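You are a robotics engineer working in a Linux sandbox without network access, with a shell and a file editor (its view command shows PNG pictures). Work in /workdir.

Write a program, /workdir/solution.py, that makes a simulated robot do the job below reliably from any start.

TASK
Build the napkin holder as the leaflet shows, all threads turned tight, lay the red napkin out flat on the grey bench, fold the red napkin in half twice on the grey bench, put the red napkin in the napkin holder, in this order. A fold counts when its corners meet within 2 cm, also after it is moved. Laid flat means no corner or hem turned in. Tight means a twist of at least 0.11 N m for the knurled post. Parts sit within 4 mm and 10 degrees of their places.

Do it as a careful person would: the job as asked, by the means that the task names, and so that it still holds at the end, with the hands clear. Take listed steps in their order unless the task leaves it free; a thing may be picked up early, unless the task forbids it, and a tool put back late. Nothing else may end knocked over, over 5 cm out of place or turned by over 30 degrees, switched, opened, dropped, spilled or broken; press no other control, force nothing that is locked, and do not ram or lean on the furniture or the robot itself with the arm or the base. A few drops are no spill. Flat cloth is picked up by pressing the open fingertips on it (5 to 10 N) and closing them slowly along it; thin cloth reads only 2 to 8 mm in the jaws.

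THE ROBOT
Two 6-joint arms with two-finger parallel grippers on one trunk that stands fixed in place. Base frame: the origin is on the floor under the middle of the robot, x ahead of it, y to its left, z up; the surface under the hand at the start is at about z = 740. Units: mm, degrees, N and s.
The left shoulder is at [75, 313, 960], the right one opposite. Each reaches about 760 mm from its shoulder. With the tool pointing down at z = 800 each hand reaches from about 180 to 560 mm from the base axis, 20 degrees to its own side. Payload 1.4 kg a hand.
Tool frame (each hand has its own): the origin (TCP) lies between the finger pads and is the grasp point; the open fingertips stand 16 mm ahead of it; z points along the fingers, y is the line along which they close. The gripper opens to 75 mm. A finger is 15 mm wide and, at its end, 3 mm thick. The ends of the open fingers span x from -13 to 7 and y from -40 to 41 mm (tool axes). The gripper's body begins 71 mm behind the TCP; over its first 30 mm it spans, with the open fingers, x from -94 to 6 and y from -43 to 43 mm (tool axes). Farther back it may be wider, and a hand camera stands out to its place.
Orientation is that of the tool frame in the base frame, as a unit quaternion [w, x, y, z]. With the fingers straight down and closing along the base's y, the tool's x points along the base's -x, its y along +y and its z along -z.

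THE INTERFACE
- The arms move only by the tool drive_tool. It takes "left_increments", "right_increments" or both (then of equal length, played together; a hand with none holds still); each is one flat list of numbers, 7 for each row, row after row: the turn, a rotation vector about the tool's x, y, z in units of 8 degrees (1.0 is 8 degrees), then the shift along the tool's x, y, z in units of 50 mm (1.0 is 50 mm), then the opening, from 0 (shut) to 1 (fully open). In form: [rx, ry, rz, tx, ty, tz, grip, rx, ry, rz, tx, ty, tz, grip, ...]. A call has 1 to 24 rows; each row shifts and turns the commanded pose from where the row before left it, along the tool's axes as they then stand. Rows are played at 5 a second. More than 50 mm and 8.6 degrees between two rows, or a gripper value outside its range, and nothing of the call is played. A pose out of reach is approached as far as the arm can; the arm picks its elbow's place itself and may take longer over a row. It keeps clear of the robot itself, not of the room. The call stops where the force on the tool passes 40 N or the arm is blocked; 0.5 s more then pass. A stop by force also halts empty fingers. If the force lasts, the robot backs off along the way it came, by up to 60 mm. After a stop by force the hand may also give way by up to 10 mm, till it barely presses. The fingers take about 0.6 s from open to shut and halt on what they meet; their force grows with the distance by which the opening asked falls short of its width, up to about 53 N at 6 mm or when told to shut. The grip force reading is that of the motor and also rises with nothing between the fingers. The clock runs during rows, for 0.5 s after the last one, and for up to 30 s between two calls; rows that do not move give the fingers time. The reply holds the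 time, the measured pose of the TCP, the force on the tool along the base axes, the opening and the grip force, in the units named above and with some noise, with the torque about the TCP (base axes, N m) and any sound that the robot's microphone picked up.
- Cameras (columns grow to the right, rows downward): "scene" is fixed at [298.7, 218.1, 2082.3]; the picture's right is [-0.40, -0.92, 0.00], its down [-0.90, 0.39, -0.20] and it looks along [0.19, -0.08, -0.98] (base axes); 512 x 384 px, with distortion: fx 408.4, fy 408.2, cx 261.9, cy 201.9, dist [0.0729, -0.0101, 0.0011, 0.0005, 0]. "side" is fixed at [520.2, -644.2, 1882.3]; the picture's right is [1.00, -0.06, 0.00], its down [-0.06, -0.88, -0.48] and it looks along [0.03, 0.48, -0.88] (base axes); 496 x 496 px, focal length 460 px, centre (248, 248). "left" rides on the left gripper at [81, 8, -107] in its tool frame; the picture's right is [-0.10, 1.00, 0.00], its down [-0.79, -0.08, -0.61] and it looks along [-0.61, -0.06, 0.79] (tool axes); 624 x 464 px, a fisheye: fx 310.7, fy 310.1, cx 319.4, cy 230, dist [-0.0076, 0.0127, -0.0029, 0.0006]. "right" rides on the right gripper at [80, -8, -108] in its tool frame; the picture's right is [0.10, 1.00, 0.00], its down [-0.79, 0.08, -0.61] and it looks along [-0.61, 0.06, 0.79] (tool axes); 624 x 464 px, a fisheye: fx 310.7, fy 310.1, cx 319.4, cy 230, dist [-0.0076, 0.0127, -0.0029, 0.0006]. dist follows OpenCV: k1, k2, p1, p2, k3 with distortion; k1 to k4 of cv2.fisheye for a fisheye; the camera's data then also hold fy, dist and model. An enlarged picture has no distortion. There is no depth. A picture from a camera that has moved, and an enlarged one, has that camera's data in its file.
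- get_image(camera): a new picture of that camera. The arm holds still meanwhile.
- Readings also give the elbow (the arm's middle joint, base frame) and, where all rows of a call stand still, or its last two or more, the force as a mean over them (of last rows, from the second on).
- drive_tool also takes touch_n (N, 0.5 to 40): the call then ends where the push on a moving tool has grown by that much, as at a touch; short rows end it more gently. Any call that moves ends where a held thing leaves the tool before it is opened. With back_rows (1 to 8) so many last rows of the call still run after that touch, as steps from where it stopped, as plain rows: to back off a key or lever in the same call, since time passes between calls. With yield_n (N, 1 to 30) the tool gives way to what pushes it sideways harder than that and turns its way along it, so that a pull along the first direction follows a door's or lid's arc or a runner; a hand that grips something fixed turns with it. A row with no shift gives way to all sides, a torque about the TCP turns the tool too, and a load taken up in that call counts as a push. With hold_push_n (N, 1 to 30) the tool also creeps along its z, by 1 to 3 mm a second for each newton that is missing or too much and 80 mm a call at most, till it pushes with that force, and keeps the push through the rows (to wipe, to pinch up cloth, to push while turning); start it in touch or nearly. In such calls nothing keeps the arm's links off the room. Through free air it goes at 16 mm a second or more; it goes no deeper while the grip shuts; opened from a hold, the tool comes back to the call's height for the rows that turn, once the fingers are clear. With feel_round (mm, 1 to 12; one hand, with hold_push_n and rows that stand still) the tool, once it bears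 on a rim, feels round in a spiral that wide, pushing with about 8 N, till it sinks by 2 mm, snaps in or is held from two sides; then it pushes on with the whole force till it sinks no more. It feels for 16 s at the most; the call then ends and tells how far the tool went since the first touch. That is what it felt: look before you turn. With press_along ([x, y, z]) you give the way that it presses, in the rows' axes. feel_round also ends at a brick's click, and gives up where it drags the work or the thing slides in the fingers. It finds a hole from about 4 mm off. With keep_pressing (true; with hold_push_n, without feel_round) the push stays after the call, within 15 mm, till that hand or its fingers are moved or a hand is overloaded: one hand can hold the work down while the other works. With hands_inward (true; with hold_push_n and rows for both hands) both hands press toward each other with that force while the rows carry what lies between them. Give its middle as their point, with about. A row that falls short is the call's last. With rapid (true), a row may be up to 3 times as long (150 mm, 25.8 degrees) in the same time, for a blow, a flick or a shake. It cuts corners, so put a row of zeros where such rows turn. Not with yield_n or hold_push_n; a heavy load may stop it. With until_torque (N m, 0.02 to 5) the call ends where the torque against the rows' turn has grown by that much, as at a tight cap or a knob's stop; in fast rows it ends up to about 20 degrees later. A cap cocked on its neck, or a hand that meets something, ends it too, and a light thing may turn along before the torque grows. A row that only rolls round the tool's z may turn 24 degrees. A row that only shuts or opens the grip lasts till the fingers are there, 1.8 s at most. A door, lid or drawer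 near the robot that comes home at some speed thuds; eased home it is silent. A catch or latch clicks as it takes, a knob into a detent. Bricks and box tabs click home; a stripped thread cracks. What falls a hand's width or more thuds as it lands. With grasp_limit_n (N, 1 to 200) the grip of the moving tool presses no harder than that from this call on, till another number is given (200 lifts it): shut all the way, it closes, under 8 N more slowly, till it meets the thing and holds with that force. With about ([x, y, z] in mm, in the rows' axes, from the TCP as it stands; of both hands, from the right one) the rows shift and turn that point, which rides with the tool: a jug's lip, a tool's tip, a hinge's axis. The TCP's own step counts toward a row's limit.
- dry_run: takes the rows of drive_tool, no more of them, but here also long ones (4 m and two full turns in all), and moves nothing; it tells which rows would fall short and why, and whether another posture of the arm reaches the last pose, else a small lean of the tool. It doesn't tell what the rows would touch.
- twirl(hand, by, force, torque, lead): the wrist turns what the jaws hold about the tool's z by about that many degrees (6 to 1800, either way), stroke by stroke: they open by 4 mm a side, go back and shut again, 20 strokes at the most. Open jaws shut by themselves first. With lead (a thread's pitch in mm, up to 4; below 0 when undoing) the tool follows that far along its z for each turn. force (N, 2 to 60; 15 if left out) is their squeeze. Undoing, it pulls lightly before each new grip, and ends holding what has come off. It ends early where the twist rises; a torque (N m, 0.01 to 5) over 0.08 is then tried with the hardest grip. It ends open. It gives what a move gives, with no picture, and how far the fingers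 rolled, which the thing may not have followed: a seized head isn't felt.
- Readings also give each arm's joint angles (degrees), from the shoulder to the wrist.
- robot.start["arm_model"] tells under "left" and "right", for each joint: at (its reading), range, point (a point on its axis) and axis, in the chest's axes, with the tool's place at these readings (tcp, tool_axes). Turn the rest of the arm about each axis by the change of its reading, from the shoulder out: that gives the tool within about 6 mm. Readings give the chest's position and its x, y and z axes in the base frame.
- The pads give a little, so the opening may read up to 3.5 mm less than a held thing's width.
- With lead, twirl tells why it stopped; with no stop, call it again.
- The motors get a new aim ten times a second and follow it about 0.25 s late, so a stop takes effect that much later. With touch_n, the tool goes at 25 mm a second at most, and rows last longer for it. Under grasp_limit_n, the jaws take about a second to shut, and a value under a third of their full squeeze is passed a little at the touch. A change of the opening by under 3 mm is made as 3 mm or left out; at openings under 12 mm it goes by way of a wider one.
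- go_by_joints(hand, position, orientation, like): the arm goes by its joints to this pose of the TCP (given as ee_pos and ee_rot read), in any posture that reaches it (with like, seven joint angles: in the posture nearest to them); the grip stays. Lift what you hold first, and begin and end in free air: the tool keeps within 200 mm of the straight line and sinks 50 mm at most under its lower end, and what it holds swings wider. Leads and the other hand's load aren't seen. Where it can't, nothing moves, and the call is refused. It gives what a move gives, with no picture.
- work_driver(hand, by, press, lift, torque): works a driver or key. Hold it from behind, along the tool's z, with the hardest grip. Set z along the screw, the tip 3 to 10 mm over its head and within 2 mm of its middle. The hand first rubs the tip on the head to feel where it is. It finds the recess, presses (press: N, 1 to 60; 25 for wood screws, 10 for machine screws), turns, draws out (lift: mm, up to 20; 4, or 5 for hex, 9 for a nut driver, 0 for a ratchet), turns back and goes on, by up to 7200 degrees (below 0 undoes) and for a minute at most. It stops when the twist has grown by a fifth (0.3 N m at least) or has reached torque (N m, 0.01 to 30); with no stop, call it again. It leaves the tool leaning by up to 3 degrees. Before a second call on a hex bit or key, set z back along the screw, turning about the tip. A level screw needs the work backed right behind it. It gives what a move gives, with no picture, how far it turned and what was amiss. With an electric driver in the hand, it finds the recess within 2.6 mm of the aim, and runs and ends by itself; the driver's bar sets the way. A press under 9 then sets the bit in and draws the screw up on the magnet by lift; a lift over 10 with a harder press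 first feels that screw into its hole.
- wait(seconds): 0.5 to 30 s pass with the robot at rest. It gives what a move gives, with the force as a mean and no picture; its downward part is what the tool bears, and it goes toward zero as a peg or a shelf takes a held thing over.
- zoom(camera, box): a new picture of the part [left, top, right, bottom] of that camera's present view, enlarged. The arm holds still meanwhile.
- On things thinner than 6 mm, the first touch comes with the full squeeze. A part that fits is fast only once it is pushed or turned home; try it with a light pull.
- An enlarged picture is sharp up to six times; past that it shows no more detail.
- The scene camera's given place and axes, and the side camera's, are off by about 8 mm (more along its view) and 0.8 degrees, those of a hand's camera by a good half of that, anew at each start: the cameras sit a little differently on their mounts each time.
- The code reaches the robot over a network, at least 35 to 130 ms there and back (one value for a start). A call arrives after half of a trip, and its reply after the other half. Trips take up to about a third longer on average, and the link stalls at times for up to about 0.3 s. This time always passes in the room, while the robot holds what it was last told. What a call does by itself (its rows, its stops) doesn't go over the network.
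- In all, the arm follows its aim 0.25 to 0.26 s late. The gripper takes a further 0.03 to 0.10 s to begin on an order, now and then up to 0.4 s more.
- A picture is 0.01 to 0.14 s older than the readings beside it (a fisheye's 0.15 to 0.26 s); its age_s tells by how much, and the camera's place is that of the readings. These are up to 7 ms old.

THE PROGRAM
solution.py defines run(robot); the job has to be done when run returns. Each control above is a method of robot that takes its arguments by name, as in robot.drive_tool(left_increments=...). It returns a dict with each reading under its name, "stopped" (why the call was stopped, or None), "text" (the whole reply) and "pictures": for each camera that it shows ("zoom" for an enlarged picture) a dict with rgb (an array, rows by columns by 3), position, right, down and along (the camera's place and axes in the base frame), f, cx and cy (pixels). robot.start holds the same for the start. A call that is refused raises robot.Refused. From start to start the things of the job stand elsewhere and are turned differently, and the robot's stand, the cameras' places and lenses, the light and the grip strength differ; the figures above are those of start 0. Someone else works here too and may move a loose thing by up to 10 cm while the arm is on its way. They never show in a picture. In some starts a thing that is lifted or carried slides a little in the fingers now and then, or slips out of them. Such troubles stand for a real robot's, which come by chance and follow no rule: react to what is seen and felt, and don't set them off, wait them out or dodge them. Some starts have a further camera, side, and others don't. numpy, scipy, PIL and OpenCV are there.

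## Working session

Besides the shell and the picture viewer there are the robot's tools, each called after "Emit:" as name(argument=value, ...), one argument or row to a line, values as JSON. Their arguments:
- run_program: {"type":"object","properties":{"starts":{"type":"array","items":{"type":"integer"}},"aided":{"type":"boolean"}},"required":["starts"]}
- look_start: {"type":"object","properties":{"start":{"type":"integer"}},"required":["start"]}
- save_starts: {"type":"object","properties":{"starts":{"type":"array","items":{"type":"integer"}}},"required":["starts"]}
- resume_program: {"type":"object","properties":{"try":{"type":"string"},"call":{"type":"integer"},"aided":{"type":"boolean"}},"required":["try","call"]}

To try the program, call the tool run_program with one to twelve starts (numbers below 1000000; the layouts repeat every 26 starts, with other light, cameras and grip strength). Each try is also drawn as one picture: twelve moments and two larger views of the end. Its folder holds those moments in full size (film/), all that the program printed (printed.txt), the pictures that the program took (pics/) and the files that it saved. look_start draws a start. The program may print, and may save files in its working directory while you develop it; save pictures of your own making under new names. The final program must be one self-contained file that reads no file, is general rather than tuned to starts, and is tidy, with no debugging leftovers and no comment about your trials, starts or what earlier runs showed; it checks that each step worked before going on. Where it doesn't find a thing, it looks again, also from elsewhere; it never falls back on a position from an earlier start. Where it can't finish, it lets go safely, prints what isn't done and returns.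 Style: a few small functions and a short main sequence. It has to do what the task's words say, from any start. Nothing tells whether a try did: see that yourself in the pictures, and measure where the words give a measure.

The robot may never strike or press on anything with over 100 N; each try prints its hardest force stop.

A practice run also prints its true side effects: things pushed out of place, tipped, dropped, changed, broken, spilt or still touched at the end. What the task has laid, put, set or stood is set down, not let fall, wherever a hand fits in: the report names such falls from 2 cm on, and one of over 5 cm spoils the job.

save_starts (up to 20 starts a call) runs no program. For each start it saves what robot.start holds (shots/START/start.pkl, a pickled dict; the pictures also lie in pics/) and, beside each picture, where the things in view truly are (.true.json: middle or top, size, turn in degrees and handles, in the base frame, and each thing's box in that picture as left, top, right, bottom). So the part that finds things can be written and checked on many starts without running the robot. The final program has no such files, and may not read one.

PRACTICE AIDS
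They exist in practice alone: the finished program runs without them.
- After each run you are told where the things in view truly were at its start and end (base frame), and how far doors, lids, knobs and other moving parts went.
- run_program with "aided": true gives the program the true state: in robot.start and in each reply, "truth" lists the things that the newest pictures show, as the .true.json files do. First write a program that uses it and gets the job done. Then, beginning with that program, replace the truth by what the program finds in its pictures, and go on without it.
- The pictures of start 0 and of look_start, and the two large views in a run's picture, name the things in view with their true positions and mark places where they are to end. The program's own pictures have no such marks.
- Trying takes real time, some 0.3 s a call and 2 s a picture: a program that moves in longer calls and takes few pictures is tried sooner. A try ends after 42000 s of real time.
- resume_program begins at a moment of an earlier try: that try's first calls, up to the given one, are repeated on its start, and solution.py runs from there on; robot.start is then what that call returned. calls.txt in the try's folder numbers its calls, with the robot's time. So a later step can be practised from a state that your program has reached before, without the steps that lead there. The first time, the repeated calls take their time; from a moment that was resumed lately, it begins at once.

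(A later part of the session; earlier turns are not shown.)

```bash
cd /workdir && ./st.sh 154 | cut -c1-420; for s in 38 43 47 48; do echo "== $s"; awk '/STORY FLAT/{p=1} p' runs/154_start$s/log.txt | grep -E "^ST |pinched|brim|scooped|STORY (F|w|T|STOW)$" | head -24 | cut -c1-120; done
```

```text
13:33
34: drag [no free way for the left han] [no free way for the left han] BUILT23 1:23 r 2:40 r 3:74 H 4:97 s 5:99 FLAT34 6:99 F 7:(1,8)b3 w* 9:(2,8)b5 w* 11:(3,8)b7 T 13:(2,8) no F [a pinch did not take] 14:(7,11) no F [a pinch did not take] STOPPED END | 85min
36: [a rail does not snap in] [a rail has shifted in the ri] [a rail does not come up as i] [a rail does not snap in] [a rail has shifted in the ri] BUILT32 1:29 r 2:59 r 3:61 r 4:61 r 5:67 r 6:74 H 7:95 s 8:97 FLAT61 9:97 F 10:42b-19 no [check_first_fold] 12:42 r 13:44 H 14:80 s 15:93 s 16:95 FLAT81 17:95 F 18:(5,7)b0 w* STOPPED END | 85min
38: drag BUILT19 1:34 r 2:54 H 3:90 s 4:90 s 5:91 s 6:97 FLAT30 7:97 F 8:(3,5)b1 w* 10:(3,6)b5 w* 12:(4,9)b12 T [the left hand is blocked] 14:(5,10) F 15:<22> no STOW 16:<16> no DONE END | 46min
40: drag [a rail is not where it was] [no hand can get at a rail] [a rail is not where it was] [a rail is not where it was] [a rail is not where it was] [a rail is not where it was] [a rail is not where it was] [a rail is not where it was] [a rail is not where it was] [a rail is not where it was] [a rail is not where it was] END | 25min
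41: drag [a rail has shifted in the ri] BUILT26 1:27 r 2:33 r 3:36 r 4:65 r 5:67 H 6:90 s 7:94 s 8:97 s 9:97 s 10:97 H 11:87 s 12:92 s 13:91 s 14:95 s 15:95 H 16:93 s 17:97 s 18:95 s 19:95 s 20:97 r 21:74 r 22:81 H 23:95 s 24:96 s 25:89 s 26:94 s 27:95 H 28:91 s 29:90 s 30:94 s 31:92 H STOPPED END | 88min
43: drag [a rail does not come up as i] BUILT21 1:29 r 2:40 r 3:39 r 4:76 H 5:89 s 6:96 FLAT37 7:96 F 8:(5,10)b-1 w* 10:(6,9)b6 w* 12:(3,21)b21 T 14:(3,17) F 15:<28> STOW 16:26 no 17:26 r 18:44 r 19:40 r 20:37 r 21:37 r STOPPED END | 88min
45: [a post is nowhere to be seen] [a post is nowhere to be seen] [a post is nowhere to be seen] [a post is nowhere to be seen] END | 10min
46: drag [a rail does not come up as i] [a rail does not come up as i] BUILT22 1:29 r 2:40 r 3:48 r 4:74 r 5:73 H 6:95 s 7:98 FLAT50 8:98 F 9:(5,14)b1 w* 11:(5,14)b1 w* 13:(5,13)b0 w* 15:(5,18)b11 T 17:(4,18) F 18:(7,38) no [check_second_fold] 19:(7,38) r 20:(12,30) r 21:15 r STOPPED END | 88min
47: drag BUILT17 1:30 r 2:36 r 3:59 r 4:67 r 5:74 H 6:39 r 7:67 H 8:92 s 9:90 s 10:93 s 11:97 FLAT54 12:97 F 13:(2,4)b1 w* 15:(4,8)b15 T 17:(4,8) F 18:<17> drag [the hands cannot bring the n] 19:<17> drag STOW 20:<35> DONE END | 73min
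48: drag BUILT19 1:30 H 2:93 s 3:94 s 4:89 s 5:96 s 6:96 r 7:78 H 8:98 FLAT37 9:98 F 10:(6,8)b0 w* 12:(8,8)b4 w* 14:(8,17)b11 T 16:(9,17) F 17:<30> drag STOW 18:<37> DONE END | 77min
49: drag BUILT19 1:26 r 2:42 r 3:27 r 4:23 r 5:22 r 6:20 r 7:26 r 8:47 r 9:61 r 10:65 H 11:95 s 12:93 s 13:96 FLAT78 14:96 F 15:(13,17)b0 w* 17:(13,17)b3 w* 19:(13,17)b4 w* 21:(13,17)b4 w* 23:(13,17)b3 H STOPPED END | 90min
50: drag [a rail does not snap in] [a rail has shifted in the ri] BUILT27 1:31 r 2:49 H 3:87 s 4:84 s 5:95 s 6:99 FLAT36 7:99 F 8:(1,8)b2 w* 10:(1,7)b4 w* 12:(1,7)b7 T 14:(2,8) F [a pinch did not take] 15:(4,22) no F 16:28 no [check_second_fold] 17:28 r [a pinch did not take] 18:27 r 19:23 r 20:19 r STOPPED END | 88min
== 38
ST laid 370 530 x  -5  257   -2 -262 y 268    5 -262    4 z -1   1  -1   2
STORY F
ST from 370 530 x 186 -185 -188  185 y-186 -182  190  183 z -1   1  -1   2 2 [421.  90. 742.] [284.  90. 791.]
   pinched left tilt 0.0 width 1.7 miss -0.5
   pinched right tilt 0.0 width 1.7 miss -2.6
ST laid   5 377 x 168  169  169  170 y-187 -185  190  188 z  1  -1  -1   4
   brim 0.7
ST laid   5 377 x 168  169  169  170 y-187 -185  190  188 z  1  -1  -1   4
ST from   5 377 x 168  169  165  166 y-187 -185  190  188 z  1  -1  -1   4 0 [319.  91. 742.] [303.  92. 792.]
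   pinched left tilt 0 width 7.2
ST laid   6 366 x 166  168  176  176 y-184 -184  182  178 z-49 -51 -51 -46
   brim 4.9
ST laid   6 366 x 166  168  176  176 y-184 -184  182  178 z-49 -51 -51 -46
ST from   6 366 x 161  163  161  161 y-181 -181  185  181 z  1  -1  -1   4 0 [313.  94. 742.] [297.  94. 792.]
   pinched left tilt 0 width 2.1
ST laid   9 363 x 161  163  163  164 y-180 -183  180  172 z-49 -51 -51 -46
   brim 11.9
ST laid   9 363 x 161  163  163  164 y-180 -183  180  172 z-49 -51 -51 -46
STORY T
ST from   9 363 x -35  -35  184  179 y-197 -201   89   82 z  1  -1  -1   4 28 [367.  90. 742.] [400.  30. 742.]
ST laid  10 374 x -41  -41  189  184 y-208 -212   84   77 z  2  -1  -1   4
STORY F
ST from  10 374 x 184  187 -187 -179 y  86   88   80   80 z  2  -1  -1   4 17 [408.  42. 742.] [294. 110. 791.]
   pinched left tilt -0.6 width 3.2 miss 0.8
== 43
ST laid 364 526 x -15  350  311  -48 y 186  142 -225 -173 z  1  -1  -1  -1
STORY F
ST from 364 526 x-183  185  179 -184 y 195  184 -186 -166 z  1  -1  -1  -1 3 [438. 177. 742.] [284. 180. 791.]
   pinched left tilt 0.0 width 2.2 miss -3.0
   pinched right tilt 0.0 width 2.2 miss -6.8
   pinched right tilt 1.0 width 2.2 miss -9.1
   pinched right tilt 2.3 width 2.2 miss -5.3
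ST laid  10 378 x 171  173  163  164 y 186  181 -192 -182 z -1   0  -1  -1
   brim -0.8
ST laid  10 378 x 171  173  163  164 y 186  181 -192 -182 z -1   0  -1  -1
ST from  10 378 x 157  159  154  155 y 190  185 -188 -178 z -1   0  -1  -1 0 [329. 178. 742.] [313. 179. 792.]
   pinched left tilt 1.5 width 1.9
ST laid   9 372 x 161  162  146  148 y 186  177 -185 -179 z-51 -50 -51 -51
   brim 6.5
ST laid   9 372 x 161  162  146  148 y 186  177 -185 -179 z-51 -50 -51 -51
ST from   9 372 x 140  141  135  137 y 188  179 -184 -178 z -1   0  -1  -1 0 [329. 181. 742.] [313. 181. 792.]
   pinched left tilt 1.5 width 8.1
ST laid  21 366 x 155  155  146  149 y 189  168 -176 -177 z-51 -47 -50 -51
   brim 20.8
ST laid  21 366 x 155  155  146  149 y 189  168 -176 -177 z-51 -47 -50 -51
STORY T
ST from  21 366 x 182  170  -43  -41 y  93   76 -194 -197 z -1   3   0  -1 34 [377. 184. 742.] [440. 130. 742.]
ST laid  17 372 x 185  175  -31  -29 y  98   84 -204 -206 z -1   2   0  -1
STORY F
== 47
ST laid 366 528 x-272  -22  245   -2 y  -8  259    9 -269 z -1  10  -1  -1
STORY F
ST from 366 528 x-191 -179  187  184 y-175  191  179 -193 z -1  10  -1  -1 0 [404.  -1. 742.] [284.   0. 791.]
   pinched left tilt 0.0 width 1.9 miss -0.4
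   pinched right tilt 0.0 width 2.4 miss -1.2
ST laid   4 377 x 172  168  170  173 y-183  192  188 -185 z -1  -1  -1  -1
   brim 1.2
ST laid   4 377 x 172  168  170  173 y-183  192  188 -185 z -1  -1  -1  -1
ST from   4 377 x 152  152  154  153 y-186  189  185 -188 z -1  -1  -1  -1 0 [335.   1. 742.] [319.   1. 792.]
   pinched left tilt 1.5 width 1.7
ST laid   8 373 x 159  162  163  158 y-184  189  181 -180 z-51 -51 -50 -50
   brim 15.2
ST laid   8 373 x 159  162  163  158 y-184  189  181 -180 z-51 -51 -50 -50
STORY T
ST from   8 373 x -41  185  181  -40 y-202   95   88 -198 z -1  -1   0   0 22 [390.   4. 742.] [400. -20. 742.]
ST laid   8 366 x -39  185  182  -37 y-200   90   84 -197 z -1  -1   1   0
STORY F
ST from   8 366 x 180 -186 -179  176 y  92   81   82   91 z -1  -1   1   0 14 [401. -15. 742.] [294.  10. 791.]
   pinched left tilt -0.6 width 3.6 miss -0.6
   pinched right tilt -0.6 width 2.4 miss -0.9
ST laid  12  17 x 173  171  157  172 y  96   83   89   95 z -1  -1  -1   0
ST laid  12  17 x 173  171  157  172 y  96   83   89   95 z -1  -1  -1   0
STORY STOW
ST from  12  17 x 188  186  172  187 y  86   73   80   85 z -1  -1  -1   0 17 [314.  16. 742.] [ 395. -254.  806.]
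== 48
ST laid 365 520 x 297  -61  -63  308 y 184  186 -191 -181 z  0  -1  -1  -1
STORY F
ST from 365 520 x 176 -182 -186  185 y 183  187 -190 -182 z  0  -1  -1  -1 4 [444. 100. 742.] [344. 100. 791.]
   pinched left tilt 0.0 width 2.3 miss 0.8
   pinched right tilt 0.0 width 2.1 miss 2.9
ST laid   8 379 x 162  168  170  169 y 179  184 -195 -189 z  1  -1   1   3
   brim 0.4
ST laid   8 379 x 162  168  170  169 y 179  184 -195 -189 z  1  -1   1   3
ST from   8 379 x 162  168  168  167 y 184  189 -190 -184 z  1  -1   1   3 0 [378.  94. 742.] [362.  94. 792.]
   pinched left tilt 0 width 1.9
ST laid   8 376 x 150  155  172  170 y 188  194 -182 -174 z-49 -51 -49 -47
   brim 4.1
ST laid   8 376 x 150  155  172  170 y 188  194 -182 -174 z-49 -51 -49 -47
ST from   8 376 x 141  146  149  147 y 183  189 -188 -180 z  1  -1   1   3 0 [378.  94. 742.] [362.  93. 792.]
   pinched left tilt 0 width 3.4
ST laid  17 376 x 145  149  159  156 y 184  190 -185 -169 z-50 -51 -49 -47
   brim 10.7
ST laid  17 376 x 145  149  159  156 y 184  190 -185 -169 z-50 -51 -49 -47
STORY T
ST from  17 376 x 177  184  -42  -34 y  93   96 -204 -190 z  0  -1   1   3 23 [427.  97. 742.] [440.  50. 742.]
ST laid  17 377 x 173  182  -56  -46 y  78   80 -213 -199 z  0  -1   1   3
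STORY F
ST from  17 377 x-178 -185  191  175 y  75   80   77   76 z  0  -1   1   3 10 [454.  57. 742.] [294. 110. 791.]
   pinched left tilt -0.6 width 2.1 miss 4.5
```

```bash
cd /workdir && sed -n 1,135p src/a_geometry.py
```

```text
"""Build the napkin holder, spread the red napkin, fold it twice and lay it in the holder."""
import collections
import contextlib
import functools
import itertools
import re

import cv2
import numpy as np
from scipy import ndimage
from scipy.optimize import least_squares
from scipy.spatial.transform import Rotation

# ---------------------------------------------------------------- geometry
# Poses are 4 x 4 matrices in the base frame; lengths are in mm, angles in degrees.

BENCH_Z = 740.0
X, Y, Z = np.eye(3)
DOWN = np.diag([-1.0, 1.0, -1.0, 1.0])


class Failed(Exception):
    """A step did not work."""


class Mishap(Failed):
    """A step went amiss, and may be tried again."""


def require(good, otherwise):
    if not good:
        raise Mishap(otherwise)


def expect(good, otherwise):
    if not good:
        raise Failed(otherwise)


def unit(v):
    v = np.asarray(v, float)
    return v / np.maximum(np.linalg.norm(v, axis=-1, keepdims=True), 1e-9)


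def norm(v):
    return np.linalg.norm(v, axis=-1)


def wrap(degrees):
    return (degrees + 180.0) % 360.0 - 180.0


def heading(v):
    return float(np.degrees(np.arctan2(v[1], v[0])))


def pose(position=(0, 0, 0), rotation=None):
    out = np.eye(4)
    out[:3, 3] = position
    if rotation is not None:
        out[:3, :3] = rotation[:3, :3]
    return out


def shift(x=0.0, y=0.0, z=0.0):
    return pose((x, y, z))


def turn(axis, degrees):
    return pose(rotation=cv2.Rodrigues(np.radians(degrees) * unit(axis))[0])


def twist(v):
    """The pose for a shift (first three) and a rotation vector (last three)."""
    return pose(v[:3], cv2.Rodrigues(np.radians(np.asarray(v[3:6], float)))[0])


def untwist(t):
    return np.r_[t[:3, 3], Rotation.from_matrix(t[:3, :3]).as_rotvec(degrees=True)]


def inv(t):
    return np.linalg.inv(t)


def carry(t, points):
    return np.asarray(points, float) @ t[:3, :3].T + t[:3, 3]


def at(t):
    return t[:3, 3].copy()


def moved(t, by):
    return pose(by + np.zeros(3)) @ t


def blend(a, b, share):
    step = untwist(inv(a) @ b)
    return a @ twist(step * share)


def apart(a, b):
    """Distance and angle between two poses."""
    step = untwist(inv(a) @ b)
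    return norm(step[:3]), norm(step[3:])


def flat_pose(x, y, yaw, z=BENCH_Z):
    return shift(x, y, z) @ turn(Z, yaw)


def frame(position, z_axis, y_hint):
    z_axis = unit(z_axis)
    x_axis = unit(np.cross(y_hint, z_axis))
    return pose(position, np.c_[x_axis, np.cross(z_axis, x_axis), z_axis])


# ---------------------------------------------------------------- arm kinematics
# Joint angles are those of the right arm; the left arm is its mirror image.

JOINT_LOW = np.array([-148.0, -88, 2, -88, 2, -118])
JOINT_HIGH = np.array([173.0, 118, 175, 88, 178, 118])
UPPER_ARM, FOREARM, FOREARM_CRANK = 264.0, 252.24, 13.76
WRIST_DROP, WRIST_IN_TOOL = 74.0, np.array([-44.0, 0.0, -166.3])


def shoulder(side):
    return np.array([60.0, 300.0 * side, 960.0])


def swivel(axis, degrees):
    """Poses turned about one axis by one or many angles."""
    cross, angles = np.pad(np.cross(np.eye(3), axis), (0, 1)), np.radians(degrees)[..., None, None]
    return np.eye(4) + np.sin(angles) * cross + (1 - np.cos(angles)) * (cross @ cross)
```

```bash
cd /workdir && cat src/b_robot.py dev/fake.py
```

```text
# ---------------------------------------------------------------- moving the arms

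JAW_SPAN = 75.0
JOINT_STIFFNESS = np.array([1.2, 1.2, 1.2, 0.3, 0.2, 0.2])  # N m per degree
FLEX = 0.35  # mm per N by which the arm bends beyond its motors


def increments(commands, openings):
    """The rows that lead from each commanded pose to the next."""
    steps = [untwist(inv(a) @ b) for a, b in zip(commands, commands[1:])]
    return [float(v) for step, opening in zip(steps, openings) for v in (*step[3:] / 8, *step[:3] / 50, np.clip(opening / JAW_SPAN, 0, 1))]


class Hand:
    """One arm. Poses are true ones: the motors' readings corrected by `offsets` and `base`."""

    def __init__(self, rig, name, side):
        self.rig, self.name, self.side = rig, name, side
        self.offsets, self.base = np.zeros(6), np.zeros(3)
        self.update(rig.robot.start)
        self.command = self.read.copy()
        self.opening = self.width
        self.mount = inv(self.read) @ View(rig.robot.start["pictures"][name]).pose
        self.part = self.grip = self.grasp = None

    def update(self, reply):
        w, x, y, z = reply[self.name + "_ee_rot"]
        self.read = pose(reply[self.name + "_ee_pos"], Rotation.from_quat([x, y, z, w]).as_matrix())
        self.width, self.squeeze = reply[self.name + "_grip_width"], reply[self.name + "_grasp_force"]
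        self.force = np.array(reply.get(self.name + "_mean force", reply[self.name + "_wrist_force"]))

    def true(self, read):
        q = inverse(self.side, read)
        return moved(forward(self.side, q + self.offsets) @ inv(forward(self.side, q)) @ read, self.base)

    def motors(self, tool):
        """What the motors read at one or many true poses."""
        q = self.joints(tool)
        return forward(self.side, q) @ inv(forward(self.side, q + self.offsets)) @ moved(tool, -self.base)

    def joints(self, tools):
        """Motor angles for one or many true poses."""
        tools = np.array(tools)
        tools[..., :3, 3] -= self.base
        return inverse(self.side, tools) - self.offsets

    def slack(self, tools):
        return joint_slack(self.joints(tools))

    @property
    def pose(self):
        return self.true(self.read)

    @property
    def aim(self):
        return self.true(self.command)

    def line(self, goal, step=45.0, start=None):
        """Poses along the straight way to the goal."""
        start = self.aim if start is None else start
        length, angle = apart(start, goal)
        count = int(max(1, np.ceil(length / step), np.ceil(angle / 7.5)))
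        return [blend(start, goal, (i + 1) / count) for i in range(count)]

    def arc(self, goal, start=None):
        """Poses along the way on which all joints turn evenly."""
        start = self.aim if start is None else start
        q0, q1 = self.joints(start), self.joints(goal)
        count = max(2, int(np.abs(q1 - q0).max() / 7))
        while True:
            path = [moved(forward(self.side, q + self.offsets), self.base) for q in np.linspace(q0, q1, count + 1)]
            steps = np.array([apart(a, b) for a, b in zip(path, path[1:])]).max(0) / [45, 7.5]
            if steps.max() <= 1:
                return path[1:]
            count = max(count + 1, int(count * steps.max()))

    def commands(self, tools):
        """The commanded pose as it stands, and as it has to be for each of some true poses."""
        require(self.slack(tools).min() > -8, f"the {self.name} hand cannot reach {at(tools[-1]).round()}")
        return [self.command, *self.motors(np.array(tools))]

    def command_after(self, commands, reply):
        """Where a call leaves the commanded pose: after a stop, at the measured one; after a row that fell short, as far on as the rows got."""
        short = re.search(r"(\w+) hand out of reach.*?\(row (\d+):.*?short by ([\d.]+) mm and ([\d.]+) deg", reply["text"])
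        if reply["stopped"] or not short and "hand out of reach" in reply["text"]:
            return self.read.copy()
        if not short:
            return commands[-1]
        before, goal = commands[int(short[2]) - 1:][:2]
        lack, step = np.array([(float(short[3]), float(short[4])), apart(before, goal)]) * (1, 3)
        return blend(goal, before, min(1.0, lack @ step / (step @ step + 1e-6)) * (short[1] == self.name))

    def catch_up(self, leeway=(28, 6)):
        """In free air, take the measured pose for the commanded one, if they are farther apart than soft joints explain."""
        if np.any(np.array(apart(self.command, self.read)) > leeway):
            self.command = self.read.copy()

    def follow(self, poses, opening=None, **options):
        opening = self.opening if opening is None else opening
        return self.rig.drive({self: [(p, opening) for p in poses]}, **options)

    def go(self, goal, step=45.0, opening=None, **options):
        return self.follow(self.line(goal, step), opening, **options)

    def nudge(self, by, step=45.0, **options):
        return self.go(moved(self.aim, by), step, **options)

    def jaws(self, opening, **options):
        """Set the opening and give the fingers time."""
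        self.follow([self.aim] * 2, opening, **options)
        return self.width

    def settle(self, goal, within=1.0, tries=5):
        return self.rig.settle({self: goal}, within, tries)

    def corrected(self, goal, gain=0.8, most=18.0):
        """The aim that should bring the soft joints from where they rest to the goal."""
        q = self.joints(self.aim) + gain * (self.joints(goal) - self.joints(self.pose))
        aim = moved(forward(self.side, q + self.offsets), self.base) if joint_slack(q) > 0 else goal
        return aim if apart(aim, goal)[0] < most else goal

    def pushing(self, tool, force, point=(0, 0, 0)):
        """The aim that makes the soft joints bear on something at this pose with a force at a point of the tool."""
        q = self.joints(tool) + self.offsets
        ways = [carry(forward(self.side, q + 0.01 * e) - forward(self.side, q), point) for e in np.eye(6)]
        torques = np.array(ways) @ force / np.radians(0.01) / 1000
        return moved(forward(self.side, q + torques / JOINT_STIFFNESS), self.base)

    def picture(self):
        return self.mounted(self.rig.picture(self.name))

    def mounted(self, view):
        view.hand, view.tool, view.width = self, self.pose, self.width
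        view.pose = view.tool @ self.mount
        return view


class Rig:
    """The robot with both hands and its cameras."""

    def __init__(self, robot):
        self.robot = robot
        self.left, self.right = Hand(self, "left", 1), Hand(self, "right", -1)
        self.hands = (self.left, self.right)
        self.scene_pose = View(robot.start["pictures"]["scene"]).pose
        self.heard = ""

    def other(self, hand):
        return self.left if hand is self.right else self.right

    def update(self, reply):
        for hand in self.hands:
            hand.update(reply)
            if hand.part is not None:
                hand.part.pose = hand.pose @ hand.grasp
        self.reply = reply
        self.heard += reply.get("heard") or ""
        return reply

    def drive(self, paths, **options):
        """Play (pose, opening) pairs for one or both hands; returns why they were cut short, if they were."""
        count = max(len(path) for path in paths.values())
        paths = {hand: [(hand.aim, None)] + path + path[-1:] * (count - len(path)) for hand, path in paths.items()}
        longest = np.array([47.0, 8.1]) * (3 if options.get("rapid") else 1)
        cuts = np.max([[np.ceil(apart(a, b) / longest + 1e-6).max() for (a, _), (b, _) in zip(path, path[1:])] for path in paths.values()], 0)
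        paths = {hand: [(blend(a, b, (i + 1) / n), opening) for (a, _), (b, opening), n in zip(path, path[1:], cuts) for i in range(int(n))]
                 for hand, path in paths.items()}
        for first in range(0, int(cuts.sum()), 24):
            commands = {hand: hand.commands([tool for tool, _ in path[first:first + 24]]) for hand, path in paths.items()}
            openings = {hand: [opening for _, opening in path[first:first + 24]] for hand, path in paths.items()}
            reply = self.update(self.robot.drive_tool(**{hand.name + "_increments": increments(commands[hand], openings[hand]) for hand in paths}, **options))
            for hand in paths:
                hand.command, hand.opening = hand.command_after(commands[hand], reply), openings[hand][-1]
            if reply["stopped"] or "hand out of reach" in reply["text"]:
                return reply["stopped"] or "out of reach"
        return None

    def settle(self, goals, within=1.0, tries=5):
        """Correct the aims till the hands rest at their goals."""
        for _ in range(tries):
            off = {hand: goal for hand, goal in goals.items()
                   if np.any(np.array(apart(hand.pose, goal)) > [within, 0.5 * within])}
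            if not off:
                break
            self.drive({hand: [(p, hand.opening) for p in hand.line(hand.corrected(goal))] for hand, goal in off.items()})

    def picture(self, camera):
        return View(self.robot.get_image(camera=camera)["pictures"][camera])

    def overview(self):
        view = self.picture("scene")
        view.pose = self.scene_pose
        return view

    def zoom(self, view, points, least=80):
        """An enlarged picture of the part of a view that holds the points."""
        pixels = np.clip(view.project(points), 0, view.size)
        half = np.maximum(np.ptp(pixels, axis=0) / 2 + 6, least / 2 * view.size / view.size.max())
        half = np.minimum(half, view.size / 2)
        middle = np.clip((pixels.min(0) + pixels.max(0)) / 2, half, view.size - half)
        corners = [int(round(v)) for v in np.r_[middle - half, middle + half]]
        camera = view.hand.name if view.hand else "scene"
        near = View(self.robot.zoom(camera=camera, box=corners)["pictures"]["zoom"])
        near.pose, near.hand, near.tool, near.width = view.pose, view.hand, view.tool, view.width
        return near
# a robot that goes where it is told: smoke tests of the handling code on kept pictures
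import lib, time, sys, re
from vc import *
from sync import step
class Fake:
    Refused=KeyError
    def __init__(s,room,widths=(2.5,)):
        s.room=room; s.cmd={h.name:h.command.copy() for h in room.rig.hands}; s.w={h.name:h.width for h in room.rig.hands}; s.start=shot(3); s.widths=itertools.cycle(widths); s.n=0
        for h in room.rig.hands: h.squeeze=0
    def reply(s):
        r={'stopped':None,'text':'','time':0}
        for h,T in s.cmd.items():
            x,y,z,w=Rotation.from_matrix(T[:3,:3]).as_quat(); r.update({h+'_ee_pos':at(T),h+'_ee_rot':[w,x,y,z],h+'_grip_width':s.w[h],h+'_grasp_force':50,h+'_wrist_force':[0,0,0]})
        return r
    def drive_tool(s,**k):
        s.n+=1
        for h in s.cmd:
            rows=np.reshape(k.get(h+'_increments',[]),(-1,7)); m=3 if k.get('rapid') else 1
            assert len(rows)<=24 and all(norm(r[:3])*8<8.6*m and norm(r[3:6])<m for r in rows)
            for row in rows: s.cmd[h]=step(s.cmd[h],row); s.w[h]=row[6]*75 or (s.w[h] if s.w[h]<9 else next(s.widths))
        return s.reply()
    def wait(s,**k): return s.reply()
    def get_image(s,camera): return s.start
def setup(run,n,widths=(2.5,)):
    room=ck(run,n); room.rig.robot=Fake(room,widths)
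    for p in room.parts: p.kind={'post':POST,'rail':RAIL}.get(p.kind.name,PLATE); p.balls=p.kind.balls
    lib.lies_still=lambda *a: True; lib.checkpoint=lambda *a: None; lib.relocate_boards=lambda *a: None
    return room
def feed(pics):
    it=iter(pics)
    def find(room):
        park(room,*room.rig.hands); run,name=next(it); c=cl(run,name); print('LOOK',name,c.open,round(c.share,2),round(time.process_time())); return c
    lib.find_napkin=find
def built(run): return int(re.search(r'checkpoint built: call (\d+)',open(f'/workdir/runs/{run}/log.txt').read())[1])
```

```bash
cd /workdir && cp -r src src_bak_1340 && ./py - <<'EOF'
from sub import sub
H='h_handling.py'; I='i_napkin.py'
sub(H,'''Pinch = collections.namedtuple("Pinch", "place closing cost skew exact even opening press tilt brim leans",
                               defaults=(0.0, 0.0, True, False, PINCH_OPENING, 12.0, 1.5, False, (0, 10, 20, 27, 38)))''',
'''Pinch = collections.namedtuple("Pinch", "place closing cost skew exact even opening press tilt drift brim leans",
                               defaults=(0.0, 0.0, True, False, PINCH_OPENING, 12.0, 1.5, 0.0, False, (0, 10, 20, 27, 38)))''')
sub(H,'''        rig, landing = self.room.rig, 8 + len(self.pull.swing)
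''','''        rig, (swing, landing) = self.room.rig, 6 + np.cumsum((len(self.pull.hang), len(self.pull.swing)))
''')
sub(H,'''        self.through(7, 8, 15)
''','''        self.through(7, swing, 15)
''')
sub(H,'self.paths(8, landing)','self.paths(swing, landing)')
sub(H,'''STOW_PULL = Pull([(180, 228, 18), (180, 190, 18)], [(120, 165, 18), (66, 100, 18), (32, 46, 20)]''','''STOW_PULL = Pull([(174, 228, 18), (176, 196, 18), (203, 190, 18)], [(130, 165, 18), (70, 100, 18), (34, 46, 20)]''')
a=open('src/'+H).read(); i=a.index('class Tweak'); j=a.index('class Scoop')
a=a[:i]+'''class Tweak(Drape):
    """Pinch the upper layer of the folded napkin beside the crease, and draw it back a little over the lower one."""

    def __init__(self, room, pinches, to):
        Carry.__init__(self, room, [[pinch] for pinch in pinches], pinches[0].closing)
        self.parting = 30
        self.stops = np.array([self.start @ shift(x, 0, z) for x, z in ((0, 0), (to, 6), (to - self.parting / 2, 4), (to - self.parting / 2, 50))])

    def play(self, cloth):
        self.approach(cloth, {hand: grip[1].opening for hand, grip in self.grips.items()})
        self.shifts = self.take(cloth)
        require(self.shifts, "a pinch did not take")
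        self.through(1, 2, 10)
        self.room.rig.settle({hand: path[0] for hand, path in self.paths(1, 2).items()}, 2.0, 1)
        watch_pinch(self.room.rig, 'pulled')
        self.leave()


'''+a[j:]
open('src/'+H,'w').write(a)
sub(H,'''    return rig.drive({hand: [(hand.pushing(rests[hand], -share * pinch.press * Z, FINGERTIPS) @ shift(0.6 * (i % 2)), width) for i, (share, width) in enumerate(steps(hand))]
                      for hand, pinch in pinches.items()})
''','''    return rig.drive({hand: [(hand.pushing(drifted(rests[hand], pinch, width), -share * pinch.press * Z, FINGERTIPS) @ shift(0.6 * (i % 2)), width)
                             for i, (share, width) in enumerate(steps(hand))] for hand, pinch in pinches.items()})


def drifted(tool, pinch, width):
    return moved(tool, np.r_[pinch.closing, 0] * pinch.drift * (pinch.opening - width) / 2)
''')
sub(H,'''    sweep(rig, {hand: [rest] for hand, rest in rests.items()}, 15)
    wait_for''','''    sweep(rig, {hand: [drifted(rest, pinches[hand], 0)] for hand, rest in rests.items()}, 15)
    wait_for''')
sub(H,'abs(miss) < 5.5','abs(miss) < 7.5')
sub(I,'''def fold_drape(room, pinches, places):''','''def fold_drape(room, pinches, places, stretch):''')
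sub(I,'''    for wanted in places:
        middle = free_place(room, (NAPKIN / 2, norm(pinches[0].place - pinches[1].place) + 55), heading(room.bench[:, 0]), wanted)
        drape = Drape(room, [[pinch] for pinch in pinches], middle[:2, 0], middle @ shift(PINCH_OPENING / 2 - NAPKIN / 4), FOLD_PULL).plan()
''','''    span = norm(pinches[0].place - pinches[1].place)
    for wanted in places:
        middle = free_place(room, (NAPKIN / 2, span + 55), heading(room.bench[:, 0]), wanted)
        drape = Drape(room, [[pinch] for pinch in pinches], middle[:2, 0], middle @ shift(PINCH_OPENING / 2 - NAPKIN / 4), FOLD_PULL, span + stretch).plan()
''')
sub(I,'((390, 10), (450, 10)))\n\n\ndef plan_tweak','((390, 10), (450, 10)), 8)\n\n\ndef plan_tweak')
a=open('src/'+I).read(); i=a.index('def plan_tweak'); j=a.index('def plan_turn')
a=a[:i]+'''def plan_tweak(room, cloth, opened, asides=(80, -80), inset=28, opening=34, drift=0.8, press=9, to=4):
    opened, middle, half = cloth.side(opened)
    pinches = [Pinch(cloth.edge(middle - half * opened + aside * square_to(opened), -opened) + inset * opened, opened, opening=opening, press=press, tilt=0.5, drift=drift)
               for aside in asides]
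    return min((Tweak(room, pinches, to).plan(hand) for hand in (room.rig.hands if len(asides) == 1 else [None])), key=lambda tweak: tweak.cost)


def second_drape(room, brim, closed, stretch=0):
    pinches = brim._replace(opening=48, tilt=-0.6, brim=True, leans=(20, 27)), closed._replace(opening=48, tilt=-0.6)
    return fold_drape(room, pinches, ((400, 110), (390, 10), (450, 10)), stretch)


'''+a[j:]
open('src/'+I,'w').write(a)
sub(I,'''    for by, aside in itertools.product((-100, -112, 100, 112), (5, 35)):''','''    rim = carry(start, box((-NAPKIN / 4, NAPKIN / 4), np.linspace(-NAPKIN / 2, NAPKIN / 2, 9), (0,)))
    for by, aside in itertools.product((-100, -112, 100, 112), (5, 35)):''')
sub(I,'''            print("   turn", by, at(end), slide.cost, fold.cost)
            best = min(best, (slide.cost / 2 + fold.cost + 2''','''            brush = max(0, -min(bench_room(room, carry(stop @ inv(slide.start), rim), 80).min() for stop in slide.stops))
            print("   turn", by, at(end), slide.cost, fold.cost, brush)
            best = min(best, (slide.cost / 2 + fold.cost + brush + 2''')
sub(I,'''def plan_second_fold(room, cloth, opened):
    check_first_fold(cloth, opened)
    return second_drape(room, *middle_pinches(cloth, opened, (10, 14)))
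''','''def plan_second_fold(room, cloth, opened, inset=6, stretch=0):
    check_first_fold(cloth, opened)
    return second_drape(room, *middle_pinches(cloth, opened, (inset, 14)), stretch)
''')
sub(I,'''def stow_scoop(room, pinches):''','''def plan_relay(room, cloth, inward, opened, pull=STOW_PULL):
    """Lift a folded napkin by its last fold, and pull it out afresh on the bench."""
    pinches = crease_pinches(cloth, inward, opened)
    for wanted in ((400, 60), (450, 10), (420, -100)):
        middle = free_place(room, (NAPKIN / 2, norm(pinches[0].place - pinches[1].place) + 55), heading(room.bench[:, 0]), wanted)
        scoop = Scoop(room, [[pinch] for pinch in pinches], -pinches[0].closing, middle @ shift(12 - NAPKIN / 4), pull).plan()
        if scoop.grips:
            break
    return scoop


def stow_scoop(room, pinches):''')
sub(I,'''def plan_spread(room, cloth, lays, loose):''','''def away(room):
    """Where a rough pull ends."""
    return free_place(room, (280, NAPKIN + 50), heading(room.bench[:, 0]) + 180, (400, 30)) @ shift(-140)


def plan_unfolding(room, cloth):
    """Lift a folded napkin by the far corners of its top layer, with pinches too shallow for the layers below."""
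    (outward, middle, length), (aside, _, half) = cloth.side(X[:2]), cloth.side(Y[:2])
    pinches = [[Pinch(middle + (length - 40) * outward + sign * (half - 24) * aside, -outward, opening=36, press=10)] for sign in (1, -1)]
    drape = Drape(room, pinches, -outward, away(room), ROUGH_PULL, NAPKIN + 5).plan()
    return drape if drape.grips and cloth.share * NAPKIN ** 2 > 3.4 * length * half else None


def plan_spread(room, cloth, lays, loose):''')
sub(I,'''    away = free_place(room, (280, NAPKIN + 50), yaw + 180, (400, 30)) @ shift(-140)
    best = (-np.inf, None)''','''    far, best = away(room), (-np.inf, None)''')
sub(I,'np.sign(inward[0]), away, ROUGH_PULL)','np.sign(inward[0]), far, ROUGH_PULL)')
sub(I,'-X[:2], away, ROUGH_PULL).plan(hand)','-X[:2], far, ROUGH_PULL).plan(hand)')
sub(I,'''        move = slide or plan_spread(room, cloth, lays, X[:2] if folded and not moves else -X[:2])''','''        move = slide or folded and not moves and plan_unfolding(room, cloth) or plan_spread(room, cloth, lays, -X[:2])''')
sub(I,'np.clip(moves.count("h") - 3, 0, 6)','np.clip(2 * moves.count("h") - 2, 0, 6)')
EOF
grep -n "class Block" -A14 src/*.py | head -40; grep -n "def persist" -A26 src/f_assemble.py
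```

```text
src/a_zshapes.py:36:class Block:
src/a_zshapes.py-37-    """An obstacle: a box about a pose, grown by a radius."""
src/a_zshapes.py-38-
src/a_zshapes.py-39-    def __init__(self, centre, half, radius=0.0):
src/a_zshapes.py-40-        self.back, self.half, self.radius = inv(centre), np.asarray(half, float), radius
src/a_zshapes.py-41-        self.centre, self.reach = at(centre), norm(self.half) + radius
src/a_zshapes.py-42-
src/a_zshapes.py-43-    def distance(self, points):
src/a_zshapes.py-44-        over = np.abs(carry(self.back, points)) - self.half
src/a_zshapes.py-45-        return norm(np.maximum(over, 0)) + np.minimum(over.max(-1), 0) - self.radius
src/a_zshapes.py-46-
src/a_zshapes.py-47-
src/a_zshapes.py-48-def capsule(a, b, radius):
src/a_zshapes.py-49-    a, b = np.asarray(a, float), np.asarray(b, float)
src/a_zshapes.py-50-    return Block(frame((a + b) / 2, b - a, np.eye(3)[np.abs(b - a).argmin()]), (0, 0, norm(b - a) / 2), radius)
632:def persist(room, what, step, recover, most=10):
633-    """Take steps till one has a result, and return that; after a mishap, recover first."""
634-    room.mishaps, amiss = 0, False
635-    for _ in range(3 * most):
636-        try:
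637-            if amiss:
638-                recover()
639-            amiss = False
640-            result = step()
641-            if result:
642-                return result
643-        except Mishap as mishap:
644-            print(f"Trying again: {mishap}.")
645-            room.mishaps, amiss = room.mishaps + 1, True
646-        if room.mishaps > most:
647-            break
648-        checkpoint(room, what)
649-    raise Failed(f"I could not {what}")
650-
651-
652-def build_holder(room):
653-    """Fit the parts in the leaflet's order."""
654-    list_parts(room)
655-    for part in room.parts[:2]:
656-        persist(room, "find both posts", lambda: search(room, part) or True, lambda: relocate(room), 3)
657-    if lane(room, room.holder) < LANE:
658-        persist(room, "make room", lambda: drag_holder(room), lambda: relocate(room))
```

```bash
cd /workdir && ./py - <<'EOF'
from sub import sub
T='tests/hooks.py'
sub(T,'''    def plan_tweak(room, cloth, opened):
        return o['plan_tweak'](room, cloth, opened, *[(14, 44, 0), (28, 36, 1.5)][start_no() % 2])
''','')
sub(T,' plan_tweak=plan_tweak,','')
sub(T,'''{HEM_PULL[0][0]: 'H', ROUGH_PULL[0][0]: 'r', FOLD_PULL[0][0]: 'F', STOW_PULL[0][0]: 'STOW'}[d.pull[0][0]] if hasattr''','''('STOW' if d.end[2, 3] > 748 else 'R') if isinstance(d, Scoop) else {HEM_PULL[0][0]: 'H', ROUGH_PULL[0][0]: 'u' if any(p[1].opening == 36 for p in d.grips.values()) else 'r', FOLD_PULL[0][0]: 'F'}[d.pull[0][0]] if hasattr''')
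open(T,'a').write('''def snap(room, name, cams):
    for cam in cams:
        try: v = room.rig.picture(cam) if cam == 'side' else getattr(room.rig, cam).picture()
        except Exception: continue
        cv2.imwrite(f'{cur["c"].name}_{name}_{cam}.jpg', v.rgb[..., ::-1])
def watch_hang(d):
    if d.pull[0][0][1] < 300:
        d.room.rig.robot.get_image(camera='scene'); print('ST hang', state(d.room, d.end @ shift(d.pull[0][0][0], 0, d.pull[0][0][1])), 'stretch', round(d.width - d.span, 1)); snap(d.room, 'hang', ['left'])
def watch_pinch(rig, name):
    d = cur['move']
    if name != 'before' and isinstance(d, Tweak):
        rig.robot.get_image(camera='scene'); print('ST', name[:4], state(d.room, d.start))
    if isinstance(d, (Tweak, Scoop)) or any(g[1].brim for g in d.grips.values()): snap(d.room, name, [h.name for h in d.grips][:1 + (name == 'shut')])
''')
sub(T,"getattr(cur['move'], 'end', cur['move'].stops[-1])","cur['move'].start if isinstance(cur['move'], Tweak) else getattr(cur['move'], 'end', cur['move'].stops[-1])")
EOF
cat > tests/lab0.py <<'EOF'
def loose_blocks(room):
    out = []
    for t in room.rig.robot.truth:
        if 'centre' in t and t['name'] in ('wire rail', 'name plate', 'knurled post'):
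            half = {'wire rail': (5, 85, 72), 'name plate': (40, 5, 50), 'knurled post': (22, 22, 30)}[t['name']]
            out.append(Block(flat_pose(*(np.array(t['centre']) + room.off)[:2], t['yaw']), half))
    return out
def unbuilt(robot):
    room = cur['room'] = surveyed(robot); park(room, *room.rig.hands); find_clutter(room); room.heap = []
    room.clutter += loose_blocks(room)
    return room
def lane(*a): return 999
def brims(c, opened, margin):
    b = np.array([wave_shift(c.margin(opened, s) / margin * np.exp(-2j * np.pi * 10 / 50)) + 10 for s in (150, 80, 0, -80, -150)]); print('ST brims', b.round()); return b
def gap(c, i): return pair_gaps(c.tc)[i]
@guard
def run(robot):
    cur['t0'] = robot.t0
    try:
        room = unbuilt(robot)
        for cycle in range(9):
            try: lab(room, spread(room, cycle > 0), cycle)
            except Failed as e: tell(f'{{{str(e)[:30]}}}')
    except Stop: pass
    finally: tell('END')
EOF
cat > tests/lab1.py <<'EOF'
CAP = 3900
STARTS = [54, 55, 63, 80, 81, 89, 106, 107, 115, 132, 133, 141]
VARIANTS = {'A': (28, 34, 0, 9, -6), 'B': (28, 34, 0.8, 9, 4), 'C': (45, 34, 0.8, 9, 4), 'D': (8, 32, 0.8, 6, 3)}
def lab(room, flat, cycle):
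    k = STARTS.index(start_no()) + cycle; tell(f'FLAT{(_tm.time() - cur["t0"]) / 60:.0f}')
    fold = make(room, 'fold', plan_first_fold); opened, margin = fold.end[:2, 0], flat.margin(fold.start[:2, 0])
    def measured(limit=30):
        c = look(room); expect(gap(c, 1) < limit, 'strip'); b = brims(c, opened, margin); tell('b' + ','.join('%.0f' % v for v in b[::2])); return b
    measured()
    for i in range(3):
        v = 'ABCD'[(k + i) % 4]; tell(v)
        try: persist(room, 'tweak', lambda: (lambda c: plan_tweak(room, c, opened, (80, -80), *VARIANTS[v]).play(c) or True)(find_napkin(room)), lambda: let_go_and_look(room), 0)
        except Failed: let_go_and_look(room)
        b = measured(45)
        if i and b[2] > 5 and b.max() < 15: break
        if i < 2 and b.max() > 3:
            opened = make(room, 'relay', plan_relay, opened, square_to(opened), FOLD_PULL).end[:2, 0]; measured()
    expect(b.max() < 30, 'brim')
    opened = make(room, 'turn', plan_turn, opened).turned(opened); b = measured()
    stretch = 5 * (k // 4 % 2); tell(f'st{stretch}')
    fold = make(room, 'fold2', plan_second_fold, opened, np.clip(b[2] - 4, 5, 9), stretch); inward, opened = fold.end[:2, 0], fold.turned(opened)
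    for i in range(4):
        c = look(room); c.view.ways = inward, opened; keep(c.view, c.name); expect(gap(c, -1) < 45, 'square')
        if i < 3:
            scoop = make(room, 'relay', plan_relay, inward, opened, (STOW_PULL, FOLD_PULL)[i == 1]); inward, opened = scoop.end[:2, 0], scoop.turned(opened)
EOF
python3 build.py tests/hooks.py tests/full0.py tests/lab0.py tests/lab1.py
cat > dev/smoke2.py <<'EOF'
from fake import *
room=setup('152_start3',167)
lib.off_middle=lambda *a: 1.0
A,B='144_start3','152_start3'
c=cl(A,'f1')
def show(d): print(type(d).__name__, round(d.cost,1), [(h.name, round(heading(t[0][:3,0])), round(float(np.degrees(np.arccos(-t[0][2,2]))))) for h,t in d.paths(0).items()])
for v in [(28, 34, 0, 9, -6), (28, 34, 0.8, 9, 4), (45, 34, 0.8, 9, 4), (8, 32, 0.8, 6, 3)]:
    t=plan_tweak(room,c,X[:2],(80,-80),*v); show(t)
t.play(c); park(room,*room.rig.hands)
show(plan_tweak(room,c,X[:2],(80,)))
d=plan_relay(room,c,X[:2],Y[:2],FOLD_PULL); show(d); d.play(c); park(room,*room.rig.hands)
d=plan_unfolding(room,c); show(d)
show(plan_turn(room,c,X[:2]))
c=cl(B,'f2'); d=plan_relay(room,c,X[:2],Y[:2]); show(d); d.play(c); park(room,*room.rig.hands)
d=plan_unfolding(room,c); show(d); d.play(c); park(room,*room.rig.hands)
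c=cl(A,'flat'); d=plan_first_fold(room,c); show(d); d.play(c)
EOF
cd dev && time ../py smoke2.py 2>&1 | grep -v "seen\|pinched" | tail -40
```

```text
Tweak 8.6 [('left', -90, 27), ('right', -90, 27)]
Tweak 8.6 [('left', -90, 27), ('right', -90, 27)]
Tweak 8.6 [('left', -90, 27), ('right', -90, 27)]
Tweak 8.6 [('left', -90, 27), ('right', -90, 27)]
Tweak 0.0 [('left', 90, 0)]
Scoop 0.8 [('left', 90, 28), ('right', -90, 28)]
   floors dict_values([np.float64(-5.0), np.float64(-5.0)]) [array([-5.44,  1.11, -6.06]), array([-4.95, -2.04, -6.81])]
   scooped None [2.5, 2.5]
   down [2.5, 2.5]
Drape 11.0 [('left', 90, 0), ('right', 90, 10)]
   turn -100 [440.   0. 742.] inf 10.293885601577912 0
   turn -100 [440.  30. 742.] inf 10.293885601577912 0
   turn -112 [440.   0. 742.] 22.36309283510622 10.293885601577912 2.271921460275621
   turn -112 [440.  30. 742.] 22.63742869530244 10.293885601577912 0
   turn 100 [440.   0. 742.] inf 15.579678118521489 0
   turn 100 [440.  30. 742.] inf 15.579678118521489 0
Slide 22.6 [('left', 97, 27), ('right', -113, 20)]
Scoop 8.6 [('left', 78, 38), ('right', -75, 39)]
   floors dict_values([np.float64(-5.0), np.float64(-5.0)]) [array([-7.26,  3.03, -7.31]), array([ -6.05,  -7.15, -11.35])]
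   scooped None [2.5, 2.5]
   down [2.5, 2.5]
Drape 29.5 [('left', 92, 20), ('right', -88, 27)]
   down [2.5, 2.5]
Drape 0.6 [('left', 89, 0), ('right', -91, 10)]
   down [2.5, 2.5]
real	0m24.314s
user	0m22.998s
sys	0m0.579s
```

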